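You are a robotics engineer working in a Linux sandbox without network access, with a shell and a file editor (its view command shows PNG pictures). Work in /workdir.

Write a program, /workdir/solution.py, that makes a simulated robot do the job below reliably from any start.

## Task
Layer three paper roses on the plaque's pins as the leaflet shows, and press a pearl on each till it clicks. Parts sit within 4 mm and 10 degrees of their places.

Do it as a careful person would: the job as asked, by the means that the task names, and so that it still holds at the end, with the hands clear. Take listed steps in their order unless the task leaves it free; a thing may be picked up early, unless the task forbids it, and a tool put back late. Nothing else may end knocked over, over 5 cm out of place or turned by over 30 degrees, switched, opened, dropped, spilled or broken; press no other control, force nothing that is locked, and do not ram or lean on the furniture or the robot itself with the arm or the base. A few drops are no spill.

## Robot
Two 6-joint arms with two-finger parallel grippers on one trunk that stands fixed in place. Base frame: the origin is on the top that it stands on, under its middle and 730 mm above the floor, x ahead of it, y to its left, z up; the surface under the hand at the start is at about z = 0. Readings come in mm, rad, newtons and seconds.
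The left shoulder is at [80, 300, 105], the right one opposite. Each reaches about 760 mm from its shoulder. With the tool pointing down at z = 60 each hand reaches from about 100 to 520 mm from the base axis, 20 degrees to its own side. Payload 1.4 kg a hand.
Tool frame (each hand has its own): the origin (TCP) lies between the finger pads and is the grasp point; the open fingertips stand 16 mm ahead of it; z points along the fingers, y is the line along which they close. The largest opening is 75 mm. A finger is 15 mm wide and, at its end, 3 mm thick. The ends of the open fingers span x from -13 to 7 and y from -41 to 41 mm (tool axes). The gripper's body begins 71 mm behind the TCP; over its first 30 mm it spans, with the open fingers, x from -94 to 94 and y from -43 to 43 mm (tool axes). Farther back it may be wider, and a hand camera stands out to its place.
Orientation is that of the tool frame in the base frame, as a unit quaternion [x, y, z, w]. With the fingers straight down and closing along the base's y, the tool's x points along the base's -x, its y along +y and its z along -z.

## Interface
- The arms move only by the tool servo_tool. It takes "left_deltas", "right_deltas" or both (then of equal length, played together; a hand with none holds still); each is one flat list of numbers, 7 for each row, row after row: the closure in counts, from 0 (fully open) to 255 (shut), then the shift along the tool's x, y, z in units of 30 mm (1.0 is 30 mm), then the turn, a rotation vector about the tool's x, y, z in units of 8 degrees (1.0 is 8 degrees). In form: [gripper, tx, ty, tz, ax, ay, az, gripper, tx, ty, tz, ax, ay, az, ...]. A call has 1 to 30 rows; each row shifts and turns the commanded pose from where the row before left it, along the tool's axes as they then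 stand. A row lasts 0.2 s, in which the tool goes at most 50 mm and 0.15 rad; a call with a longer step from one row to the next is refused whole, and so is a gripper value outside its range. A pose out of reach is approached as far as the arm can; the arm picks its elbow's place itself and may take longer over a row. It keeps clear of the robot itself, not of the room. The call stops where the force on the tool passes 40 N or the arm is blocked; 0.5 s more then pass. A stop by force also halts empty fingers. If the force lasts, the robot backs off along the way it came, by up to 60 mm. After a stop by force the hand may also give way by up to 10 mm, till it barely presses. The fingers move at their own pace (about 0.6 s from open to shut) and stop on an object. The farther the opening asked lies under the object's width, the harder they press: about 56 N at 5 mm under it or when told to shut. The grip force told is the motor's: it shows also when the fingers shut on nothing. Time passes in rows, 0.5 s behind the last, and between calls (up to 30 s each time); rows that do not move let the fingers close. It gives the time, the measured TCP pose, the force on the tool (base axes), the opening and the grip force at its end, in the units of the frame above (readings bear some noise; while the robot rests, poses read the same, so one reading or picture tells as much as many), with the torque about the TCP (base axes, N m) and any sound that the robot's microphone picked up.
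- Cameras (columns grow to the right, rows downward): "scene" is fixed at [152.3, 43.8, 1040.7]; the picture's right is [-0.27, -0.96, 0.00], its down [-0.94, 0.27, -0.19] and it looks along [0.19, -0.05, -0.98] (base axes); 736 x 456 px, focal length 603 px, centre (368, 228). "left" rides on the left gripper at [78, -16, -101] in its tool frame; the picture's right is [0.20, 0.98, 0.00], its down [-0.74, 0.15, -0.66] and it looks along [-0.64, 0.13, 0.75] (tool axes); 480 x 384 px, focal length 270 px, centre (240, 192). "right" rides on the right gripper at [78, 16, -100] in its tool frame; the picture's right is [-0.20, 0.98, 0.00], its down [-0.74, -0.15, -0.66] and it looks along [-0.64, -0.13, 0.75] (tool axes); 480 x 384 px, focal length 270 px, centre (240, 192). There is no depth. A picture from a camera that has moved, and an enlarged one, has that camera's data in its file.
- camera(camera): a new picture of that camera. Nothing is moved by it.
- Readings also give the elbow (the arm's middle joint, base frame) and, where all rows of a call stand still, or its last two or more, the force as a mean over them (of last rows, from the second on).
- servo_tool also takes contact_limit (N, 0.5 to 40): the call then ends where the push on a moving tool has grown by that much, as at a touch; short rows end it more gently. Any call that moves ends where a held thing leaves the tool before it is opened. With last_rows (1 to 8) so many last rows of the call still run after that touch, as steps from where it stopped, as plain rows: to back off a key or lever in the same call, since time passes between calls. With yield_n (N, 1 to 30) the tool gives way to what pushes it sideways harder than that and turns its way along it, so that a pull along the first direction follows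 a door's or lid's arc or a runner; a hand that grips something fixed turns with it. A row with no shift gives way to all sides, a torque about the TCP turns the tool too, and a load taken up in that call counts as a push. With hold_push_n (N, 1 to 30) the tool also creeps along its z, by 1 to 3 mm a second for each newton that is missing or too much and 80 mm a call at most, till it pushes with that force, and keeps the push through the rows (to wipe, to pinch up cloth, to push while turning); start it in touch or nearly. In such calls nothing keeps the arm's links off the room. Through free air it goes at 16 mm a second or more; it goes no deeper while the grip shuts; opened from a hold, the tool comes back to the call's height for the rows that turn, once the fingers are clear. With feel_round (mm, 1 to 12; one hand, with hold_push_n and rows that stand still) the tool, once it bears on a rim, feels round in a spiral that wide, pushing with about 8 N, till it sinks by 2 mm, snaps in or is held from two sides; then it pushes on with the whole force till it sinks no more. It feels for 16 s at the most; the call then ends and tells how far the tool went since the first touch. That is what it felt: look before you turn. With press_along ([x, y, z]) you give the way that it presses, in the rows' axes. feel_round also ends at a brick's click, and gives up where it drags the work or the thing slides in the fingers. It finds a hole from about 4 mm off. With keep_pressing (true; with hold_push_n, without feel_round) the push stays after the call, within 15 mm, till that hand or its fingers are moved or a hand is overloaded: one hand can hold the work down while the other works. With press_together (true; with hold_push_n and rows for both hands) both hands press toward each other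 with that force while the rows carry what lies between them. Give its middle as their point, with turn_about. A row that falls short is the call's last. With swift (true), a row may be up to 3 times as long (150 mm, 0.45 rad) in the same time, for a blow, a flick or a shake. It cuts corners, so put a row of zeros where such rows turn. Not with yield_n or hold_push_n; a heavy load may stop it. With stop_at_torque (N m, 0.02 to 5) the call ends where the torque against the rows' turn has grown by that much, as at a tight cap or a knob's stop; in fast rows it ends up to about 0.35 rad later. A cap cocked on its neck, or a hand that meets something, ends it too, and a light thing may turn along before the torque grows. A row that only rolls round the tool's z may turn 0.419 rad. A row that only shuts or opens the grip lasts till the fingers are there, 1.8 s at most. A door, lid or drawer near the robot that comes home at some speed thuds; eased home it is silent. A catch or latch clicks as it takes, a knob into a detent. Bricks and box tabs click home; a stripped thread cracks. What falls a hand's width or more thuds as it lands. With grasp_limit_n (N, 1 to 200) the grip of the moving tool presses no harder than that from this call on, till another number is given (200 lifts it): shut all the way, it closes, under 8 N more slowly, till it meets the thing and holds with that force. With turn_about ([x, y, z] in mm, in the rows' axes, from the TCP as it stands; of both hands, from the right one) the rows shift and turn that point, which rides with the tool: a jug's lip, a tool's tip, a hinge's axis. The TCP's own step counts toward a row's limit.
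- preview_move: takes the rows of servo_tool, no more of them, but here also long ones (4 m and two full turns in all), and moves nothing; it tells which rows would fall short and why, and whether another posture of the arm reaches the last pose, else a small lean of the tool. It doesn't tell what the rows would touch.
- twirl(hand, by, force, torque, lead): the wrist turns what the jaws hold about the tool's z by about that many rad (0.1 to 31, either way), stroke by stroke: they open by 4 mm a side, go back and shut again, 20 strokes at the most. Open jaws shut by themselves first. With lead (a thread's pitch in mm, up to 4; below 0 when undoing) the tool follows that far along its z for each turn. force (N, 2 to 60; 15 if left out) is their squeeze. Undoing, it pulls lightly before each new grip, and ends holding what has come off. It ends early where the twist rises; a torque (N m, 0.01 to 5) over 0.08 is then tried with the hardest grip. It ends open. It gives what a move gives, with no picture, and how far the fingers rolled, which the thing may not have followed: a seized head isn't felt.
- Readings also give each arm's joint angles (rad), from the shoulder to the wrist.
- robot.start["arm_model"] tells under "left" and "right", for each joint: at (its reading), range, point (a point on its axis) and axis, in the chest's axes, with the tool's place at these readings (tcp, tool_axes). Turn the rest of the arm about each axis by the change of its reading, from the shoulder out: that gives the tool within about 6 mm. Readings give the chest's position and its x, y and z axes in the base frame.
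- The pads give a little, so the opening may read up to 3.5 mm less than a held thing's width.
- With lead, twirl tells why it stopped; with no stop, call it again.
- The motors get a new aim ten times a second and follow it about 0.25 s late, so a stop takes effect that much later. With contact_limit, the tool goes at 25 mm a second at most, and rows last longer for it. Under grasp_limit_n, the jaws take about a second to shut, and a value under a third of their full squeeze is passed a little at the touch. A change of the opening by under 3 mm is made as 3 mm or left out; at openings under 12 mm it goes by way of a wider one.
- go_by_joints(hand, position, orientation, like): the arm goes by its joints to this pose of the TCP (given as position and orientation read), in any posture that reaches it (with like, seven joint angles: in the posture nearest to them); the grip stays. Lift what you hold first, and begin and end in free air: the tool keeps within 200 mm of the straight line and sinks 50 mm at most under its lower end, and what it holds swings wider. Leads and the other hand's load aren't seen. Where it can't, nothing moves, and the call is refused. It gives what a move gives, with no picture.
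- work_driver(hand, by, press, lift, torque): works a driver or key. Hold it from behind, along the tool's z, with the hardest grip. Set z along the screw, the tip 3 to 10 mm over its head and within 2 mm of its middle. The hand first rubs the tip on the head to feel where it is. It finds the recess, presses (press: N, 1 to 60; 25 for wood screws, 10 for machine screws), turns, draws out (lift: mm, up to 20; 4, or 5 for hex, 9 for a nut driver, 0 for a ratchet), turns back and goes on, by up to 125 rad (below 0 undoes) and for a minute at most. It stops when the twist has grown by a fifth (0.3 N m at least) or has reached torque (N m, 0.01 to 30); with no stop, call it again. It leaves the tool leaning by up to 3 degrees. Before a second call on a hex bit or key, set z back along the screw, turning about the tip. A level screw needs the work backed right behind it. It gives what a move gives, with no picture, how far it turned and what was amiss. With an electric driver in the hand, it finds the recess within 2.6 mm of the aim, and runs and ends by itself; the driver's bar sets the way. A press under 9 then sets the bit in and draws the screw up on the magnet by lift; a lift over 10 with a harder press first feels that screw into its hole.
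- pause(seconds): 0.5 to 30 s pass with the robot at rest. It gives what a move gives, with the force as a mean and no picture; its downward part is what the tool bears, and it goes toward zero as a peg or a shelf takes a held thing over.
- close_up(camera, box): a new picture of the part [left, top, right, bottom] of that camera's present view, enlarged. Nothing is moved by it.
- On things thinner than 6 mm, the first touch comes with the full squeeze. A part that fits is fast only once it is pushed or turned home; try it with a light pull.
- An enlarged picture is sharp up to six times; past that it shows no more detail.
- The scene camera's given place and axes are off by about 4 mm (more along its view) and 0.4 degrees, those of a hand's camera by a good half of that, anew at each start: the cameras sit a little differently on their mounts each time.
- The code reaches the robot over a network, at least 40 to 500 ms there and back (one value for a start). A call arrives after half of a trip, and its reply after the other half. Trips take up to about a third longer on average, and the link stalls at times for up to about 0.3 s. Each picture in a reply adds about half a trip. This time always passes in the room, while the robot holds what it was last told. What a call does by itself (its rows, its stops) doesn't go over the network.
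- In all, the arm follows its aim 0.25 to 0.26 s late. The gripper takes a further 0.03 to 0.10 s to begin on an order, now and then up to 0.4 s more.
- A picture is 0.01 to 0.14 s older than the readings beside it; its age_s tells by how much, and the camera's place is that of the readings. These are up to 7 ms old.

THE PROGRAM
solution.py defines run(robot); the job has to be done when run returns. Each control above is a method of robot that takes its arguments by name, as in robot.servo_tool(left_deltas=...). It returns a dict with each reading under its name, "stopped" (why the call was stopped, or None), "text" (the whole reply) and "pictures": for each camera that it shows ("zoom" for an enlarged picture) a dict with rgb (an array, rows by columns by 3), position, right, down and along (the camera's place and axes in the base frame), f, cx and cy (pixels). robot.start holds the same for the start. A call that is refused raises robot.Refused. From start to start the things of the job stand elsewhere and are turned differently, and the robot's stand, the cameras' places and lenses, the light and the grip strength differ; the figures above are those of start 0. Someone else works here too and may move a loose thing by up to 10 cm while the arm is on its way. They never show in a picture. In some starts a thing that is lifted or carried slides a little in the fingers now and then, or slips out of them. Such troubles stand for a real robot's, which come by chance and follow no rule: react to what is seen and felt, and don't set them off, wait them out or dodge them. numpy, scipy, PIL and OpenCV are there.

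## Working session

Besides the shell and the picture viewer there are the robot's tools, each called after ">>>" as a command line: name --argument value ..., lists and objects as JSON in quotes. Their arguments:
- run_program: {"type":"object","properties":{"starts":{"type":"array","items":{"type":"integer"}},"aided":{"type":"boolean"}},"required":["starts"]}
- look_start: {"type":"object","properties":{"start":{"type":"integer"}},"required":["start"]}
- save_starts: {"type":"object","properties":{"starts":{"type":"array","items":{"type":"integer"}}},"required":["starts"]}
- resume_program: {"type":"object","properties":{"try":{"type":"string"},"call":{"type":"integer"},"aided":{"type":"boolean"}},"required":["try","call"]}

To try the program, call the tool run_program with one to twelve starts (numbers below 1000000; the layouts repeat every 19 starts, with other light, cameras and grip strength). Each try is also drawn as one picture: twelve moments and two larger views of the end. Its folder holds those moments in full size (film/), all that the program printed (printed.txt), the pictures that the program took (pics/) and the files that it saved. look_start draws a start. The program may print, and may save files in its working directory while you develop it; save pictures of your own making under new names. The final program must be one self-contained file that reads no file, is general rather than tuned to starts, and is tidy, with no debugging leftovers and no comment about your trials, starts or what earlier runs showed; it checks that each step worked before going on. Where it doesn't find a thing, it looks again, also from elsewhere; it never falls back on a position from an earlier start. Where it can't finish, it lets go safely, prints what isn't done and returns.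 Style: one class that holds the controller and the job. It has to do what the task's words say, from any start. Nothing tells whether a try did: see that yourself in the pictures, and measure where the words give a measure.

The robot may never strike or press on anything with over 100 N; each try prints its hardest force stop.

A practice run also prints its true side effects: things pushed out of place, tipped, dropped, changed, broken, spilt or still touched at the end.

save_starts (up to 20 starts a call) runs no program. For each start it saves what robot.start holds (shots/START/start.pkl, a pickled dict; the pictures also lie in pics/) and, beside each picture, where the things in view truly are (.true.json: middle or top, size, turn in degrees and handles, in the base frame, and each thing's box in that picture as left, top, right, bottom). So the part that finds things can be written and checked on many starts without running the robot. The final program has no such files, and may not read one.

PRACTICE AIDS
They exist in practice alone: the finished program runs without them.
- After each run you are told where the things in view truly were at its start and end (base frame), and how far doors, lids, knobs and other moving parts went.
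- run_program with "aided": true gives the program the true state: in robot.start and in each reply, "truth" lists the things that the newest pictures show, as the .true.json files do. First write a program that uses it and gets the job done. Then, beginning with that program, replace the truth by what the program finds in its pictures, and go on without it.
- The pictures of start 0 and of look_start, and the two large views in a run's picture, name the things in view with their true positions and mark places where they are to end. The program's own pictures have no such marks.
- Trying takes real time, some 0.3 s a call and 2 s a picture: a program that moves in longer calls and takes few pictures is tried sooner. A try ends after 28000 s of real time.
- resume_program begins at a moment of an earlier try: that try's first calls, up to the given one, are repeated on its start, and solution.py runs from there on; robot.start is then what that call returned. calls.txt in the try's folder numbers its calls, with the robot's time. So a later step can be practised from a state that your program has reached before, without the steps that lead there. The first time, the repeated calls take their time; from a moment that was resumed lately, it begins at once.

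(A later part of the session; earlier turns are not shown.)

```bash
cd /workdir && cp final.py solution.py && cat src/c_see.py src/d_hole.py
```

```text
    # ---------------------------------------------------------------- the cameras' true places

    @staticmethod
    def view_of(picture):
        pose = frame(square_up(np.transpose([picture["right"], picture["down"], picture["along"]])), picture["position"])
        return Record(rgb=np.asarray(picture["rgb"]), focal=picture["f"], pose=pose,
                      centre=np.array([picture["cx"], picture["cy"]]) - 0.5)

    def look(self, hand):
        """A picture from the hand, with the camera's true pose."""
        view = self.view_of(self.robot.camera(camera=hand.side)["pictures"][hand.side])
        pose, jacobian = self.chain(hand, hand.joints)
        hand.joints = hand.joints + np.linalg.solve(jacobian, difference(view.pose @ inverse(hand.told_mount), pose))
        self.locate(hand, view)
        return view

    def enlarge(self, hand, view, point, radius):
        """An enlarged picture round a point of the view that the hand still has."""
        size = np.array(view.rgb.shape[1::-1], float)
        half = size / size[1] * max(radius * view.focal / np.linalg.norm(point - view.pose[:3, 3]), size[1] / 12)
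        middle = np.clip(project(view, point), half, size - half)
        box = np.r_[middle - half, middle + half].round().tolist()
        close = self.view_of(self.robot.close_up(camera=hand.side, box=box)["pictures"]["zoom"])
        close.pose, close.side = view.pose, hand.side
        close.scale = close.focal / np.linalg.norm(point - view.pose[:3, 3])
        close.free = self.free_of_gripper(hand, close)
        left, top, right, bottom = map(int, box)
        gain = np.median(close.rgb, (0, 1)) / np.median(view.rgb[top:bottom, left:right], (0, 1))
        close.mat_colour = view.mat_colour * gain
        return close

    @staticmethod
    def finger_outline(opening):
        points, tangents = [], []
        for sign in (-1, 1):
            for first, last, count in FINGER_OUTLINE:
                ends = (np.array([first, last]) + [0, opening / 2, 0]) * [1, sign, 1]
                points.append(np.linspace(ends[0], ends[1], count))
                tangents.append(np.tile(ends[1] - ends[0], (count, 1)))
        return np.vstack(points), np.vstack(tangents)

    def fit_mount(self, hand, views):
        """Find where the camera sits on the gripper from the outline of the open fingers."""
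        view, told = views[0], hand.mount
        gradients = [slopes(each, 1.2) for each in views]
        points, tangents = self.finger_outline(FULL_OPENING)

        def strength(pixels, normals):
            return np.mean([np.minimum(edge_strength(each, pixels, normals), 0.12) for each in gradients], 0)

        shifts = np.mgrid[-7:7.1:0.5, -7:7.1:0.5, -12:12.1:1.0].reshape(3, -1).T @ told[:3, :3].T
        score = strength(project(view, points - shifts[:, None], told), outline(view, points, tangents, told)[1])
        change = np.r_[shifts[np.minimum(score, 0.05).mean(1).argmax()], 0, 0, 0]
        for span in (2.5, 1.5, 1.2, 1.2):
            pixels, normals = outline(view, points, tangents, nudged(told, change))
            offsets = np.linspace(-span, span, 31)
            found = strength(pixels[:, None] + offsets[:, None] * normals[:, None], normals[:, None])
            miss = (found ** 6) @ offsets / ((found ** 6).sum(1) + 1e-15)
            weight = np.minimum(found.max(1) / 0.05, 1) / (1 + (2 * miss / span) ** 2) / 0.4 ** 2
            effect = np.transpose([((project(view, points, nudged(told, change + 1e-4 * each)) - pixels) * normals).sum(1)
                                   for each in np.eye(6)]) / 1e-4
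            prior = np.diag([1 / 4.0 ** 2] * 3 + [1 / 0.003 ** 2] * 3)
            change += np.linalg.solve((effect.T * weight) @ effect + prior, (effect.T * weight) @ miss - prior @ change)
        hand.mount = nudged(told, change)

    @staticmethod
    def free_of_gripper(hand, view):
        """1 where the view shows the room, 0 on its own gripper and at its border."""
        finger = np.array([(7, 0, 16), (7, 3, 16), (-6, 0, 16), (-6, 3, 16), (7, 8, -12), (-30, 0, -12), (7, 0, -12)])
        root = np.array([(7, 8, -12), (-30, 0, -12), (7, 0, -12), (8, 28, -55), (-75, 0, -62), (10, -1, -70), (8, 30, -70)])
        shapes = [(shape + [0, hand.opening / 2, 0]) * [1, sign, 1] for shape in (finger, root) for sign in (-1, 1)]
        shapes.append(np.array([(x, y, z) for x in (-60, 8) for y in (-60, 60) for z in (-68, -90)]))
        free = np.zeros(view.rgb.shape[:2], np.float32)
        free[1:-1, 1:-1] = 1
        for shape in shapes:
            cv2.fillConvexPoly(free, cv2.convexHull(project(view, shape, hand.mount).round().astype(np.int32)), 0)
        return cv2.erode(free, np.ones((5, 5), np.uint8))

    @staticmethod
    def grid_pieces(view):
        """Straight pieces of the mat's light lines: their ends, the axis that they cross, and their lengths."""
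        rgb = view.rgb.astype(np.float32)
        level = np.log(rgb.mean(2) + 8)
        du, dv, duu, duv, dvv = (ndimage.gaussian_filter(level, 1.1, order=order)
                                 for order in ((0, 1), (1, 0), (0, 2), (1, 1), (2, 0)))
        bend = (duu + dvv) / 2 - np.hypot((duu - dvv) / 2, duv)
        angle = np.arctan2(-2 * duv, dvv - duu) / 2
        normal = np.dstack([np.cos(angle), np.sin(angle)])
        offset = -(du * normal[..., 0] + dv * normal[..., 1]) / np.minimum(bend, -1e-6)
        red, green, blue = np.moveaxis(cv2.GaussianBlur(rgb, (0, 0), 2.0), 2, 0)
        ridge = (bend < -0.006) & (abs(duu + dvv - bend) < -0.45 * bend) & (abs(offset) * abs(normal).max(2) < 0.6)
        ridge &= (red > 0.98 * green) & (red < 1.5 * green) & (blue > 0.8 * green) & (blue < 1.12 * red)
        ridge[:3] = ridge[-3:] = ridge[:, :3] = ridge[:, -3:] = False
        rows, columns = np.nonzero(ridge)
        pixels = np.c_[columns, rows] + normal[ridge] * offset[ridge][:, None]
        run = abs(on_level(view, pixels + normal[ridge][:, ::-1] * [1, -1], MAT_TOP) - on_level(view, pixels, MAT_TOP))
        pieces = []
        for axis in (0, 1):
            chosen = (run[:, axis] < 0.58 * run[:, 1 - axis]) & (rays(view, pixels)[:, 2] < -0.2)
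            mask = np.zeros(ridge.shape, np.uint8)
            mask[rows[chosen], columns[chosen]] = 1
            count, labels = cv2.connectedComponents(mask)
            label, own = labels[rows[chosen], columns[chosen]], pixels[chosen]
            size = np.maximum(np.bincount(label, minlength=count), 1)
            middle = np.transpose([np.bincount(label, each, count) / size for each in own.T])
            u, v = (own - middle[label]).T
            uu, uv, vv = (np.bincount(label, each, count) / size for each in (u * u, u * v, v * v))
            long = (uu + vv) / 2 + np.hypot((uu - vv) / 2, uv)
            slant = np.arctan2(2 * uv, uu - vv) / 2
            half = np.c_[np.cos(slant), np.sin(slant)] * np.sqrt(long)[:, None]
            straight = (size >= 7) & (uu + vv - long < 0.35 ** 2)
            pieces.append(np.c_[middle - half, middle + half, np.full(count, axis), np.minimum(size, 40)][straight])
        pieces = np.vstack(pieces)
        return pieces[:, :4].reshape(-1, 2, 2), pieces[:, 4].astype(int), pieces[:, 5]

    @staticmethod
    def rough_grid_pose(view, ends, axis, size):
        """Camera pose from the grid alone, but for whole cells sideways."""
        pose = view.pose.copy()
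        along = np.eye(3)[1 - axis]
        for tolerance in (0.1, 0.07, 0.05, 0.03, 0.02, 0.015, 0.01, 0.01):
            sight = rays(view, ends, pose)
            plane = unit(np.cross(sight[:, 0], sight[:, 1]))
            miss, effect = (plane * along).sum(1), np.cross(plane, along)
            weight = size ** 2 / (1 + (miss / tolerance) ** 2) ** 2
            pose[:3, :3] = turn(-np.linalg.solve((effect.T * weight) @ effect + np.eye(3),
                                                 (effect.T * weight) @ miss)) @ pose[:3, :3]
        sight = rays(view, ends.mean(1), pose)
        spread = sight[:, :2] / np.maximum(-sight[:, 2:], 0.05)
        weight = size * (abs(miss) < 0.04) / (1 + (spread ** 2).sum(1))
        heights = pose[2, 3] - MAT_TOP + np.arange(-25, 25, 0.5)
        waves = np.exp(2j * np.pi * heights[:, None] * spread[np.arange(len(axis)), axis] / GRID)
        phases = np.transpose([waves @ (weight * (axis == each)) for each in (0, 1)])
        best = abs(phases).sum(1).argmax()
        place = -np.angle(phases[best]) * GRID / (2 * np.pi)
        pose[:3, 3] = *(place + np.round((pose[:2, 3] - place) / GRID) * GRID), heights[best] + MAT_TOP
        return pose

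    @staticmethod
    def fit_grid(view, ends, axis, size, pose, prior):
        """Refine a camera pose on the grid: the pose, its information matrix and the pieces that fit."""
        pixels, axis, size = ends.reshape(-1, 2), np.repeat(axis, 2), np.repeat(size, 2)
        index, expected = np.arange(len(axis)), view.pose
        for tolerance in (6, 4, 3, 2, 1.5, 1, 0.7, 0.5, 0.4, 0.4):
            sight = rays(view, pixels, pose)
            fall = np.minimum(sight[:, 2], -0.05)
            depth = (MAT_TOP - pose[2, 3]) / fall
            slide = np.eye(3)[axis] - np.outer(sight[index, axis] / fall, UP)
            scale = view.focal / depth / np.linalg.norm(slide, axis=1)
            miss = ((pose[axis, 3] + sight[index, axis] * depth + GRID / 2) % GRID - GRID / 2) * scale
            effect = np.c_[slide, np.cross(sight * depth[:, None], slide)] * scale[:, None]
            weight = size / 20 / (1 + (miss / tolerance) ** 2) ** 2 / max(0.3, tolerance / 2) ** 2
            certainty = (effect.T * weight) @ effect
            pose = nudged(pose, -np.linalg.solve(certainty + prior,
                                                 (effect.T * weight) @ miss + prior @ difference(pose, expected)))
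        return pose, certainty, (abs(miss) < 0.7).reshape(-1, 2).all(1)

    def locate(self, hand, view):
        """Give a hand's view its true pose, and learn the arm's errors from it."""
        view.pose, effect = self.camera(hand)
        view.side, view.opening, view.on_grid = hand.side, hand.opening, np.zeros((0, 2))
        view.free = self.free_of_gripper(hand, view)
        ends, axis, size = self.grid_pieces(view)
        useful = sample(view.free, ends.mean(1)) > 0.99
        if hand.knows_mat:
            useful &= box_distance(on_level(view, ends.mean(1), MAT_TOP)[:, :2] - self.mat, MAT_HALF) < 0
        ends, axis, size = ends[useful], axis[useful], size[useful]
        doubt = effect @ hand.doubt @ effect.T
        for roughly in (False, True)[int(np.trace(doubt[:3, :3]) > 3.0 ** 2):] if len(axis) >= 10 else ():
            start = self.rough_grid_pose(view, ends, axis, size) if roughly else view.pose
            prior = np.linalg.inv(doubt) / (100 if roughly else 1)
            pose, _, fits = self.fit_grid(view, ends, axis, size, start, prior)
            places = on_level(view, ends.mean(1), MAT_TOP)[:, :2]
            near = np.linalg.norm(places - places[:, None], axis=2) < 1.5 * GRID
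            gridded = (near @ (size * fits) > 0.6 * (near @ size)) & (near @ (fits & (axis == 0))) & (near @ (fits & (axis == 1)))
            if (gridded & fits).sum() >= (30 if roughly else 10) and size[gridded].sum() > 0.25 * size.sum():
                pose, certainty, fits = self.fit_grid(view, ends[gridded], axis[gridded], size[gridded], pose, prior)
                if roughly:
                    pose[:2, 3] -= self.whole_cells(difference(pose, view.pose), doubt)
                self.learn(hand, pose, certainty)
                view.pose = self.camera(hand)[0]
                lines = on_level(view, ends[gridded][fits].mean(1), MAT_TOP)
                view.on_grid = lines[:, :2]
                hand.mat_colour = np.median(sample(view.rgb, project(view, lines + [5, 5, 0])), 0)
                break
        view.mat_colour = hand.mat_colour

    @staticmethod
    def whole_cells(miss, doubt):
        """By how many whole cells a grid pose is off, judged by how the arm's errors hang together."""
        likely = doubt[:2, 2:] @ np.linalg.solve(doubt[2:, 2:], miss[2:])
        return np.round((miss[:2] - likely) / GRID) * GRID

    # ---------------------------------------------------------------- the plaque

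    def plaque_frame(self, place=None):
        x, y, angle = self.plaque if place is None else place
        return frame(turn([0, 0, angle]), (x, y, 0))

    def pin(self, index):
        return carry(self.plaque_frame(), [*PINS[index], PIN_TOP])

    def plaque_outline(self, view):
        """Points, in the plaque's frame, where the view sees its top edge right against the mat, and outward normals."""
        eye = carry(inverse(self.plaque_frame()), view.pose[:3, 3])
        points, normals = [np.zeros((0, 3))], [np.zeros((0, 3))]
        for axis in (0, 1):
            for sign in (-1, 1):
                if sign * eye[axis] < PLAQUE_HALF[axis] + 4:
                    run = np.arange(4 - PLAQUE_HALF[1 - axis], PLAQUE_HALF[1 - axis] - 3, 3.0)
                    edge = np.full((len(run), 3), PLAQUE_EDGE)
                    edge[:, axis], edge[:, 1 - axis] = sign * PLAQUE_HALF[axis], run
                    points.append(edge)
                    normals.append(np.tile(sign * np.eye(3)[axis], (len(run), 1)))
        return np.vstack(points), np.vstack(normals)

    def find_plaque(self, views):
        """Rough place of the plaque: the white rectangle in the views, seen from above."""
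        cell, corner = 2.0, np.array([60.0, -400.0])
        places = np.dstack([*np.moveaxis(np.moveaxis(np.mgrid[:260, :400], 0, 2) * cell + corner, 2, 0),
                            np.full((260, 400), PLAQUE_TOP)])
        vote = np.zeros(places.shape[:2], np.float32)
        for view in views:
            pixels = project(view, places)
            white = (sample(view.rgb, pixels) / view.mat_colour).min(2) > 1.4
            vote += (2 * white - 1) * (sample(view.free, pixels) > 0.99)
        best = (0.0, None)
        for angle in np.radians(np.arange(-45, 46, 1.5)):
            local = abs(np.moveaxis(np.mgrid[-75:76, -75:76], 0, 2) * cell @ turn([0, 0, angle])[:2, :2]) - PLAQUE_HALF
            shape = np.where(local.max(2) < 0, 1.0, np.where(local.max(2) < 14, -2.0, 0.0)).astype(np.float32)
            score = cv2.filter2D(np.sign(vote), -1, shape, borderType=cv2.BORDER_CONSTANT)
            if score.max() > best[0]:
                best = score.max(), np.r_[np.array(np.unravel_index(score.argmax(), score.shape)) * cell + corner, angle]
        return best[1] if best[0] * cell ** 2 > 0.3 * 4 * PLAQUE_HALF.prod() else None

    def track_plaque(self, view):
        """Refine the plaque's place, together with the camera's, on its edges; False if they aren't there."""
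        hand = self.hands[view.side]
        effect = self.camera(hand)[1]
        prior = np.zeros((9, 9))
        prior[:6, :6] = np.linalg.inv(effect @ hand.doubt @ effect.T)
        prior[6:, 6:] = np.diag([1 / 3.0 ** 2, 1 / 3.0 ** 2, 1 / 0.03 ** 2])
        points, outward = self.plaque_outline(view)
        level = ndimage.gaussian_filter(view.rgb.min(2).astype(np.float32), 0.7)
        change = np.zeros(9)

        def pixels_of(change, shift=0.0):
            places = carry(self.plaque_frame(self.plaque + change[6:]), points + shift * outward)
            return project(view, places, nudged(view.pose, change))

        free = sample(view.free, pixels_of(change)) > 0.99
        for span in (9.0, 5.0, 2.5, 2.0):
            pixels = pixels_of(change)
            normals = outline(view, carry(self.plaque_frame(), points), np.cross(UP, outward) @ self.plaque_frame()[:3, :3].T)[1]
            normals *= np.sign(((pixels_of(change, 0.5) - pixels) * normals).sum(1))[:, None]
            offsets = np.arange(-span, span + 0.01, 0.25)
            line = pixels[:, None] + offsets[:, None] * normals[:, None]
            inner, outer = sample(level, line - 0.7 * normals[:, None]), sample(level, line + 0.7 * normals[:, None])
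            drop = np.maximum(inner - outer, 0)
            best = drop.argmax(1)
            sharp = drop * (abs(offsets - offsets[best][:, None]) <= 1.0)
            miss = sharp ** 3 @ offsets / ((sharp ** 3).sum(1) + 1e-9)
            edge = pixels + miss[:, None] * normals
            found = free & (sample(level, edge - 2 * normals) > 1.45 * sample(level, edge + 2 * normals) + 4)
            found &= (best > 0) & (best < len(offsets) - 1)
            effect = np.transpose([((pixels_of(change + 1e-4 * each) - pixels) * normals).sum(1) for each in np.eye(9)]) / 1e-4
            step = np.zeros(9)
            for tolerance in (span, span / 2, span / 4):
                weight = found / (1 + ((miss - effect @ step) / tolerance) ** 2) ** 2 / 0.6 ** 2
                step = np.linalg.solve((effect.T * weight) @ effect + prior, (effect.T * weight) @ miss - prior @ change)
            change += step
        fits = found & (abs(miss - effect @ step) < 0.8)
        fewest = min((fits & (outward[:, axis] != 0)).sum() for axis in (0, 1))
        view.plaque_fit = int(fewest), int(fits.sum()), int(free.sum())  # DEV
        unmoved = np.linalg.norm(change[6:] * [1, 1, 100]) < 1.0
        if (fewest < 6 and not unmoved) or fits.sum() < max(15, 0.35 * free.sum()):
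            return False
        self.plaque = self.plaque + change[6:]
        self.learn(hand, nudged(view.pose, change), np.diag([1e4] * 3 + [1e8] * 3))
        view.pose = self.camera(hand)[0]
        return True

    def find_mark(self, close, kind, base, axis, span):
        """Pixel of a part's base, found within span of base by a layer's hole or a pearl's sleeve, and how clear that is."""
        spokes = circle(1) @ standing(axis).T
        points = base + HOLE * spokes + HUB * axis
        if kind == "pearl":
            sight = close.pose[:3, 3] - base
            spokes = spokes[spokes @ unit(sight - (sight @ axis) * axis) > 0.4]
            points = base + PROFILES[kind][0][0] * np.vstack([spokes, spokes]) + np.repeat([0, SLEEVE], len(spokes))[:, None] * axis
            spokes = np.vstack([spokes, spokes])
        pixels, normals = outline(close, points, np.cross(axis, spokes))
        gradients = slopes(close, 1.3)
        best, usual = np.zeros(2), None
        for width, step in ((span * close.scale, 1.0), (1.5, 0.1)):
            shifts = best + np.mgrid[-width:width + 0.01:step, -width:width + 0.01:step].reshape(2, -1).T
            score = np.sqrt(edge_strength(gradients, pixels + shifts[:, None], normals)).mean(1)
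            best, usual = shifts[score.argmax()], usual or np.median(score)
        return project(close, base) + best, score.max() / usual
```

```bash
cd /workdir && cat src/d_parts.py src/e_plan.py
```

```text
    # ---------------------------------------------------------------- finding the parts

    def ground(self, places):
        """Height of the table, the mat or the plaque under these places."""
        on_plaque = (abs((places[..., :2] - self.plaque[:2]) @ self.plaque_frame()[:2, :2]) < PLAQUE_HALF).all(-1)
        return np.where(on_plaque, PLAQUE_TOP, MAT_TOP * (abs(places[..., :2] - self.mat) < MAT_HALF).all(-1))

    def in_workspace(self, place):
        behind_leaflet = place[0] > self.mat[0] + LEAFLET_FOOT and abs(place[1] - self.mat[1]) < LEAFLET_HALF + 100
        return box_distance(place[:2] - self.mat, MAT_HALF) < 160 and not behind_leaflet

    @staticmethod
    def paint(view, points):
        """Mask of what the hull of these points covers in a view."""
        mask = np.zeros(view.rgb.shape[:2], np.uint8)
        if carry(inverse(view.pose), points)[:, 2].min() > 20:
            cv2.fillConvexPoly(mask, cv2.convexHull((project(view, points) * 16).astype(np.int32)), 1, shift=4)
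        return mask > 0

    def colours(self, view):
        """Masks of the parts' colours, judged against the mat's; yellow must be stronger against the wooden table."""
        level = np.log((cv2.GaussianBlur(view.rgb.astype(np.float32), (0, 0), 0.8) + 4) / (view.mat_colour + 4))
        red, blue, light = level[..., 0] - level[..., 1], level[..., 2] - level[..., 1], level.mean(2)
        behind = on_level(view, np.dstack(np.indices(red.shape)[::-1]), MAT_TOP)[..., :2]
        over_mat = (abs(behind - self.mat) < MAT_HALF - 9).all(2)
        pink = (red > 0.18) & (blue > 0.17)
        pink &= ~ndimage.binary_propagation(opened((red > 0.4) & (red - blue > 0.5), 2), mask=red > 0.18)
        return dict(green=(red < -0.33) & (blue < -0.22), teal=(red < -0.48) & (blue >= -0.22), pink=pink,
                    yellow=(blue < np.where(over_mat, -0.26, np.minimum(-0.47 + 0.25 * light, -0.38))) & (red > -0.25),
                    white=(blue - red + 0.25 * light > 0.17) & (abs(red + 0.12) < 0.16) & (light > -0.1))

    def read_colours(self, view, scale):
        """Give a view a map for each colour: 1 where it shows it, -1 where it doesn't, 0 where it can't tell."""
        free, masks = view.free > 0, self.colours(view)
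        for index, height in enumerate(self.heights):
            foot = self.pin(index) * [1, 1, 0] + PLAQUE_TOP * UP
            free &= ~self.paint(view, np.vstack([foot + circle(4, 8), foot + circle(4, 8) + 33 * UP]))
            if height:
                free &= ~self.paint(view, np.vstack([foot + circle(31) + 7 * UP, foot + circle(15) + (8 + 7 * height) * UP]))
        band = carry(self.plaque_frame(), [(x, y, z) for x in (-66, -42) for y in (-118, 118) for z in (MAT_TOP, PLAQUE_TOP)])
        masks["teal"] &= ~self.paint(view, band)
        for colour in ("green",) + ROSES:
            filled = np.zeros(free.shape, np.uint8)
            patches = opened(masks[colour] & free, 0.7 * scale).astype(np.uint8)
            for contour in cv2.findContours(patches, cv2.RETR_EXTERNAL, cv2.CHAIN_APPROX_SIMPLE)[0]:
                cv2.fillPoly(filled, [cv2.convexHull(contour) if colour == "green" else contour], 1)
            masks[colour] = filled > 0
        masks["white"] = opened(masks["white"], 1.5 * scale)
        view.maps = {colour: ((2 * mask - 1) * free).astype(np.float32) for colour, mask in masks.items()}
        view.maps["yellow"] *= masks["yellow"] | (view.rgb[..., 0] < 248) | (view.rgb[..., 1] < 225)
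        view.maps["pink"] *= masks["pink"] | (view.rgb[..., 0] < 248)
        view.maps["white"] *= ~opened(masks["white"], 10 * scale)
        light = np.log(view.rgb.astype(np.float32) + 8).max(2)
        dip = cv2.morphologyEx(cv2.GaussianBlur(light, (0, 0), 0.4 * scale), cv2.MORPH_BLACKHAT, np.ones((int(8 * scale),) * 2))
        view.slopes = slopes(view, 0.25 * scale)
        view.maps["hole"] = cv2.GaussianBlur(np.minimum(dip / 0.4, 1) * free, (0, 0), 1.2 * scale)

    def resting(self, kind, centres, axes):
        """Middles, skins and normals of parts with these axes, let down onto the ground at these places."""
        points, normals = (each @ standing(axes).transpose(0, 2, 1) for each in self.skins[kind])
        points = points + centres[:, None] * [1, 1, 0]
        lift = (self.ground(points) - points[..., 2]).max(1)
        lift = np.where(axes[:, 2] < -0.9, np.maximum(lift, self.ground(centres) + MIDDLE), lift)
        return np.c_[centres[:, :2], lift], points + lift[:, None, None] * UP, normals

    def agreement(self, part, view, centres, points, normals):
        """Areas of these skins: where a view bears them out, where it doesn't, and all that faces it."""
        facing = np.maximum(np.einsum("hpi,hi->hp", normals, unit(view.pose[:3, 3] - centres)), 0)
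        pixels = project(view, points)
        seen = sample(view.maps[part.colour], pixels)
        if part.kind == "pearl":
            sleeve = self.skins["pearl"][0][:, 2] < SLEEVE - MIDDLE
            seen = np.where(sleeve, sample(view.maps["yellow"], pixels), seen)
        return (facing * np.maximum(seen, 0)).sum(1), (facing * np.maximum(-seen, 0)).sum(1), facing.sum(1)

    @staticmethod
    def pearl_edges(view, centres, axes):
        """The share of these pearls' outlines along which a view shows an edge."""
        across = circle(1, 36) @ standing(unit(centres.mean(0) - view.pose[:3, 3])).T
        along = axes @ across.T
        spokes = across - along[..., None] * axes[:, None]
        profile = np.array(PROFILES["pearl"]) - (0, MIDDLE)
        corner = profile[(np.dstack([np.linalg.norm(spokes, axis=2), along]) @ profile.T).argmax(2)]
        pixels = project(view, centres[:, None] + unit(spokes + 1e-9) * corner[..., :1] + axes[:, None] * corner[..., 1:])
        sides = (np.roll(pixels, -1, 1) - pixels)[:, :, None] + 1e-9
        pixels = pixels[:, :, None] + sides * np.array([[1 / 6], [3 / 6], [5 / 6]])
        strength = edge_strength(view.slopes, pixels, unit(sides)[..., ::-1] * (1, -1)) * sample(view.free, pixels)
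        length = np.linalg.norm(sides, axis=3)
        return ((strength / (strength + 0.012)) * length).sum((1, 2)) / (3 * length.sum((1, 2)))

    @staticmethod
    def hub_edges(kind, view, centres, axes):
        """The share of these layers' flat undersides round which a view shows an edge."""
        spokes = circle(1) @ standing(axes).transpose(0, 2, 1)
        rims = (centres - MIDDLE * axes)[:, None] + PROFILES[kind][0][0] * spokes
        strength = edge_strength(view.slopes, *outline(view, rims, np.cross(axes[:, None], spokes)))
        return (strength / (strength + 0.012)).mean(1)

    def fit_scores(self, part, centres, axes):
        """Middles of a part let down at these places with these axes, and how well each fits its sightings."""
        centres, points, normals = self.resting(part.kind, centres, axes)
        total, width = 0.0, WIDTHS[part.kind]
        for view in part.sightings:
            borne, belied, _ = self.agreement(part, view, centres, points, normals)
            if part.kind == "pearl":
                total = total + borne - 0.4 * belied + 150 * self.pearl_edges(view, centres, axes)
            else:
                facing = (unit(view.pose[:3, 3] - centres) * axes).sum(1)
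                hole = sample(view.maps["hole"], project(view, centres + axes * (HUB * (facing[:, None] > 0) - MIDDLE)))
                hub = self.hub_edges(part.kind, view, centres, axes) - 0.7
                total = total + borne - belied + 2 * width * hole * (abs(facing) > 0.5) + 12 * width * hub * (facing < -0.3)
        return centres, total

    def polish(self, part, centre, axis, keeps_tilt):
        """Score, middle and axis of the best fit near a guess."""
        for spread in (2.5, 1.6, 1.0, 0.6, 0.35, 0.2):
            steps = np.vstack([np.zeros(6), self.random.normal(size=(40, 6))]) * spread
            axes = unit(axis + 0.08 * steps[:, 3:])
            if keeps_tilt:
                axes = np.c_[unit(axes[:, :2] + 1e-9) * np.hypot(*axis[:2]), np.full(len(axes), axis[2])]
            centres, scores = self.fit_scores(part, centre + steps[:, :3], axes)
            centre, axis = centres[scores.argmax()], axes[scores.argmax()]
        return scores.max(), centre, axis

    def fit_part(self, part):
        """Set the part where, and as, it fits its sightings best: at rest, unless leaning on something fits clearly better."""
        eye, width = part.sightings[-1].pose[:3, 3], WIDTHS[part.kind]

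        def best_of(axes, count, keeps_tilt):
            centres = np.tile(part.centre, (len(axes), 1))
            for _ in range(2):
                heights = self.resting(part.kind, centres, axes)[0][:, 2:]
                centres = eye + (part.centre - eye) * (heights - eye[2]) / (part.centre[2] - eye[2])
            order = np.argsort(-self.fit_scores(part, centres, axes)[1])
            starts = [order[0]]
            for each in order[:40]:
                if (axes[starts] @ axes[each]).max() < 0.85 and len(starts) < count:
                    starts.append(each)
            return max((self.polish(part, centres[each], axes[each], keeps_tilt) for each in starts), key=lambda fit: fit[0])

        fits = []
        for tilt in np.radians(RESTS[part.kind]):
            axes = np.unique((circle(np.sin(tilt), 24) + np.cos(tilt) * UP).round(9), axis=0)
            score, centre, axis = best_of(axes, 3, True)
            fits.append((score - width * len(part.sightings) * (tilt > 0 and part.kind != "pearl"), centre, axis))
        _, part.centre, _ = max(fits, key=lambda fit: fit[0])
        score, centre, axis = best_of(np.vstack([part.axis, unit(self.random.normal(size=(200, 3)))]), 6, False)
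        on_mat = (self.ground(centre + circle(width / 2, 16)) == MAT_TOP).all()
        fits.append((score - max(0.6 * width, 14) * len(part.sightings) * (4 if on_mat else 1), centre, axis))
        part.fits = fits  # DEV
        part.score, part.centre, part.axis = max(fits, key=lambda fit: fit[0])

    def judge(self, part, view):
        """The shares of a part that a view can judge and that it bears out, and the part's mask there."""
        lying = self.resting(part.kind, part.centre[None], part.axis[None])
        borne, belied, whole = (each[0] for each in self.agreement(part, view, *lying))
        return (borne + belied) / whole, borne / (borne + belied + 1e-6), self.paint(view, lying[1][0])

    def blobs(self, view, colour, taken):
        """Patches of a colour that no known part explains: their middles near the ground, their lengths and masks."""
        _, labels, stats, middles = cv2.connectedComponentsWithStats(((view.maps[colour] > 0) & ~taken).astype(np.uint8))
        for label in np.flatnonzero(stats[1:, 4] >= 12) + 1:
            centre = on_level(view, middles[label], MAT_TOP + MIDDLE)
            centre = on_level(view, middles[label], self.ground(centre) + MIDDLE)
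            sight = centre - view.pose[:3, 3]
            if -sight[2] > 0.5 * np.linalg.norm(sight) and self.in_workspace(centre):
                spots = unit(rays(view, np.argwhere(labels == label)[:, ::-1])) * np.linalg.norm(sight)
                breadth, length = 4 * np.sqrt(np.linalg.eigvalsh(np.cov(spots.T))[1:])
                yield centre, breadth, length, labels == label

    def stands_out(self, view, patch):
        """Whether a white patch is neither glare nor a corner of the plaque."""
        corners = [(*(PLAQUE_HALF * (x, y)), z) for x in (-1, 1) for y in (-1, 1) for z in (MAT_TOP, PLAQUE_TOP)]
        on_plaque = self.paint(view, carry(self.plaque_frame(), corners))[patch].mean() > 0.5
        return not on_plaque and np.median(view.rgb[patch]) > 1.55 * np.median(view.rgb[widened(patch, 6) & ~widened(patch, 3)])

    def forget(self, part):
        self.parts = [each for each in self.parts if each is not part]
        self.last_seen[part.kind, part.colour] = part.centre

    def observe(self, hand, view, but=None):
        """Bring the list of loose parts up to date with the view that the hand has."""
        self.read_colours(view, 1.3)
        taken = np.zeros(view.free.shape, bool)
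        for part in self.parts:
            judged, borne, mask = self.judge(part, view)
            in_plain_view = judged > 0.7 and unit(view.pose[:3, 3] - part.centre)[2] > 0.65
            if part is not but and in_plain_view and borne < (0.12 if part.kind == "pearl" else 0.3):
                self.forget(part)
            else:
                taken |= widened(mask, 4 + 0.12 * np.sqrt(mask.sum()))
        for colour, possible in KINDS_OF_COLOUR.items():
            for centre, breadth, length, patch in self.blobs(view, colour, taken):
                kinds = [kind for kind in possible if 0.55 < length / WIDTHS[kind] < 1.5 and breadth > 0.25 * WIDTHS[kind]]
                whole = (view.free[widened(patch, 2)] > 0).mean() > 0.97
                if kinds and whole and not taken[widened(patch, 1)].any() and (colour != "white" or self.stands_out(view, patch)):
                    part = self.name_blob(self.enlarge(hand, view, centre, 0.6 * length + 18), kinds, colour, centre)
                    if part:
                        self.parts.append(part)
                        taken |= widened(self.judge(part, view)[2], 3)

    def name_blob(self, close, kinds, colour, centre):
        """The part that an enlarged patch of colour is, if any."""
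        self.read_colours(close, close.scale)
        found = []
        for kind in kinds:
            part = Record(kind=kind, colour="white" if kind == "pearl" else colour, centre=centre, axis=UP, sightings=[close])
            self.fit_part(part)
            if self.is_borne_out(part, close):
                found.append(part)
        return max(found, key=lambda part: part.score, default=None)

    def is_borne_out(self, part, close):
        """Whether an enlarged view shows this part, with little of its colour round it."""
        judged, borne, mask = self.judge(part, close)
        rim = widened(mask, 3.5 * close.scale) & ~widened(mask, 1.5 * close.scale)
        spill = (close.maps["yellow" if part.kind == "pearl" else part.colour][rim] > 0).sum() / max(rim.sum(), 1)
        if part.kind == "pearl":
            fits = borne > 0.15 and self.pearl_edges(close, part.centre[None], part.axis[None])[0] > 0.7
        else:
            fits = borne > 0.77
        part.quality = judged, borne, spill, part.kind == "pearl" and self.pearl_edges(close, part.centre[None], part.axis[None])[0]  # DEV
        return fits and judged > 0.4 and spill < 0.25 and self.in_workspace(part.centre)

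    # ---------------------------------------------------------------- planning

    @staticmethod
    def foot(hand):
        return hand.points[0, :2] + hand.errors[18:20]

    def bearing(self, hand, places):
        outward = places[..., :2] - self.foot(hand)
        return np.arctan2(outward[..., 1], outward[..., 0])

    def distance(self, hand, places):
        return np.linalg.norm(places[..., :2] - self.foot(hand), axis=-1)

    def nearest_hand(self, place):
        return min(self.hands.values(), key=lambda hand: self.distance(hand, place))

    @staticmethod
    def gripper_points(opening):
        """Points round the fingers, the gripper's body and the camera, in the tool frame."""
        finger = [(x, opening / 2 + y, z) for z, back, thick in ((16, -4, 3), (4, -16, 5), (-8, -27, 7), (-30, -47, 15))
                  for x in (7, (7 + back) / 2, back) for y in (0, thick)]
        body = [(x, y, -66) for x in np.linspace(-97, 97, 7) for y in (0, 23, 46)]
        rear = [(x, y, -104) for x in (-97, 108) for y in (0, 23, 46)]
        half = np.array(finger + body + rear)
        return np.vstack([half, half * [1, -1, 1]])

    def lowest(self, pose):
        """Height of the gripper's lowest point at a tool pose."""
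        return carry(pose, self.gripper_points(0))[:, 2].min()

    def gaps(self, points, but):
        """How far points are from the things on the mat and round it, but for one part."""
        flat, height = points[..., :2], points[..., 2]
        on_plaque = (flat - self.plaque[:2]) @ self.plaque_frame()[:2, :2]
        blocks = [(box_distance(on_plaque, PLAQUE_HALF), PLAQUE_TOP - 4)]
        for index, count in enumerate(self.heights):
            apart = np.linalg.norm(on_plaque - PINS[index], axis=-1)
            blocks += [(apart - 7, PIN_TOP + 10 * (count == len(STEPS)))] + [(apart - 29, PLAQUE_TOP + 9 + 5.5 * count)] * (count > 0)
        for part in self.parts:
            if part is not but:
                radius = WIDTHS[part.kind] / 2 + 3 * (part.kind == "pearl")
                blocks.append((np.linalg.norm(flat - part.centre[:2], axis=-1) - radius,
                               part.centre[2] + 8 + 0.7 * radius * np.hypot(*part.axis[:2])))
        leaflet = np.maximum(self.mat[0] + LEAFLET_FOOT + LEAFLET_SLOPE * height - flat[..., 0],
                             abs(flat[..., 1] - self.mat[1]) - LEAFLET_HALF)
        return np.min([leaflet] + [np.maximum(outside, height - top) for outside, top in blocks], 0)

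    def crowding(self, poses, part):
        """A cost for each tool pose that grows as the open gripper comes near other things."""
        points = self.gripper_points(WIDTHS[part.kind] + SPARE_OPENING) @ poses[:, :3, :3].transpose(0, 2, 1) + poses[:, None, :3, 3]
        over_mat = np.maximum(box_distance(points[..., :2] - self.mat, MAT_HALF), points[..., 2] + 4 - MAT_TOP)
        gaps = np.min([self.gaps(points, part), over_mat, points[..., 2] + 4], 0)
        beside_mat = np.minimum(self.mat[1] - MAT_HALF[1] - 20 - points[..., 1], CLUTTER_HEIGHT) - points[..., 2]
        return np.maximum(5.5 - gaps.min(1), 0) ** 2 + np.clip(beside_mat.max(1), 0, 30) / 3

    def grasp(self, part, heading, lean, depth=1.0):
        """Tool pose that holds a part at its widest, with the fingertips as deep as its support allows."""
        rotation, widest = attitude(heading, lean), part.centre + 4 * part.axis
        reserve = 7.0 if part.kind != "pearl" else 3.5 if part.axis[2] > 0.8 else 5.5
        pose = pose_with(rotation, widest, (0.5 + 5 * np.sin(lean), 0, TIP - reserve * depth))
        support = (part.centre + self.skins[part.kind][0] @ standing(part.axis).T)[:, 2].min()
        lowest = carry(pose, [(7, 0, TIP), (-4, 0, TIP)])[:, 2].min()
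        return pose @ frame(None, (0, 0, -max(support + 1.5 - lowest, 0) / np.cos(lean)))

    def over_pin(self, hand, index, lean, base, gap):
        """Tool pose that holds a part's base, a point of the tool, this far over a pin's tip."""
        return pose_with(attitude(self.bearing(hand, self.pin(index)), lean), self.pin(index) + gap * UP, base)

    def plan(self, part, index, variety):
        """The best grasp of a part, to take it to a pin or else to set it down upright and within better reach."""
        ways = [(heading, lean, depth) for heading in np.radians(np.arange(0, 360, 10)) for lean in LEANS for depth in (1.0, 0.55)]
        poses = np.array([self.grasp(part, *way) for way in ways])
        ready = part.axis[2] == 1 and self.is_on_level(part)
        ends = FLIP_LEANS if part.axis[2] < -0.3 and part.kind != "pearl" else LEANS
        options = []
        for (heading, lean, depth), pose, cost in zip(ways, poses, self.crowding(poses, part)):
            tilt = np.arctan2(part.axis[:2] @ (np.cos(heading), np.sin(heading)), part.axis[2])
            skew = np.arcsin(abs(pose[:3, 1] @ part.axis))
            cost += 3 * (depth < 1) + 2 * abs(lean) + variety * self.random.random() ** 0.3
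            for hand in self.hands.values():
                twist = wrapped(heading - self.bearing(hand, part.centre))
                effort = cost + 0.7 * twist ** 2 + self.distance(hand, part.centre) / 400
                if ready and 0 <= lean <= np.radians(HOLE_IN_VIEW[part.kind]):
                    options.append((effort + 3 * lean, hand, pose, lean, None))
                for end in ends[np.argsort(abs(ends - lean - tilt))[:3]]:
                    left = np.hypot(lean + tilt - end, skew)
                    if part.kind != "pearl" or left < np.radians(29):
                        options.append((effort + 9 + 2 * abs(end) + (left / 0.17) ** 2 + (skew / 0.14) ** 2, hand, pose, lean, end))
                if part.kind == "pearl" and part.axis[2] < 0.8:
                    options.append((effort + 27 + (min(skew, np.pi / 2 - skew) / 0.25) ** 2, hand, pose, lean, lean))
        best, least, strains = None, np.inf, {}
        for cost, hand, pose, lean, end in sorted(options, key=lambda option: option[0]):
            if cost >= least:
                break
            plan = Record(part=part, hand=hand, pose=pose, lean=lean, end=end, index=index)
            picking, putting = (hand.side, pose.tobytes()), (hand.side, end, lean)
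            if picking not in strains:
                strains[picking] = 0.2 * self.strain(hand, pose)
            if putting not in strains and strains[picking] < np.inf:
                if end is None:
                    strains[putting] = self.strain(hand, self.over_pin(hand, index, lean, (0, 0, TIP + 6), 4))
                else:
                    strains[putting] = np.inf if self.plan_put(plan, end) is None else 0.0
            cost += strains[picking] + strains.get(putting, 0)
            if cost < least:
                best, least = plan, cost
        if best is None:
            raise RuntimeError("no hand can take it where it lies")
        return best

    def strain(self, hand, pose):
        """A cost of a tool pose: endless out of reach or too near the arm's own foot, and high where a straight elbow is unsteady."""
        camera, tips = carry(pose, [CAMERA, (0, 0, TIP)])
        room = np.hypot(self.distance(hand, camera), max(camera[2] - SHOULDER_HEIGHT, 0))
        twist = wrapped(np.arctan2(-pose[0, 1], pose[1, 1]) - self.bearing(hand, tips))
        if room < (130 if camera[2] < 80 else 112) or self.distance(hand, tips) < 100 + 65 * min(twist ** 2, 1):
            return np.inf
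        joints = self.reach(hand, pose, 0.065)
        return np.inf if joints is None else (max(1.05 - joints[2], 0) / 0.05) ** 2

    def is_on_level(self, part):
        heights = self.ground(part.centre + circle(4, 8))
        return np.ptp(heights) == 0 and abs(part.centre[2] - MIDDLE - heights[0]) < 0.3

    def plan_put(self, plan, lean):
        """Tool pose that sets the grasped part down at a free spot of the mat, handy for its pin."""
        hand, part = plan.hand, plan.part
        held = inverse(plan.pose) @ frame(standing(part.axis), part.centre)
        level = attitude(0, lean) @ held[:3, :3]
        height = MAT_TOP - (self.skins[part.kind][0] @ level[2]).min()
        spots = np.mgrid[-125:126:25, -340:341:25].reshape(2, -1).T + self.mat
        spots = np.c_[spots, np.full(len(spots), height)]
        room = np.minimum(self.gaps(spots * [1, 1, 0] + MAT_TOP * UP, part) - WIDTHS[part.kind] / 2, 45)
        usable = (room > 10) & (self.distance(hand, spots) > 170) & (self.distance(hand, spots) < 480)
        spots, room = spots[usable], room[usable]
        server = self.nearest_hand(self.pin(plan.index))
        cost = ((45 - room) / 12) ** 2 + np.maximum(self.distance(server, spots) - 370, 0) / 15 + abs(self.distance(hand, spots) - 290) / 100
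        cost += np.linalg.norm(spots - self.pin(plan.index), axis=1) / 150
        twists = np.radians([0, 40, -40, 80, -80])
        poses = np.array([pose_with(attitude(self.bearing(hand, spot) + twist, lean), spot, held[:3, 3])
                          for twist in twists for spot in spots]).reshape(-1, 4, 4)
        if not len(poses):
            return None
        poses[:, 2, 3] += max(MAT_TOP + 1.5 - self.lowest(poses[0]), 0)
        cost = np.tile(cost, len(twists)) + np.repeat(twists ** 2, len(spots)) + self.crowding(poses, part)
        if part.kind == "pearl" and level[2, 2] < 0.8:
            dome_outward = ((poses[:, :2, :3] @ held[:3, 2]) * unit(poses[:, :2, 3] - self.foot(server))).sum(1)
            cost += 8 * np.maximum(dome_outward + 0.2, 0)
        for each in np.argsort(cost):
            if cost[each] < 40 and self.strain(hand, poses[each]) < 16:
                return poses[each]
        return None
```

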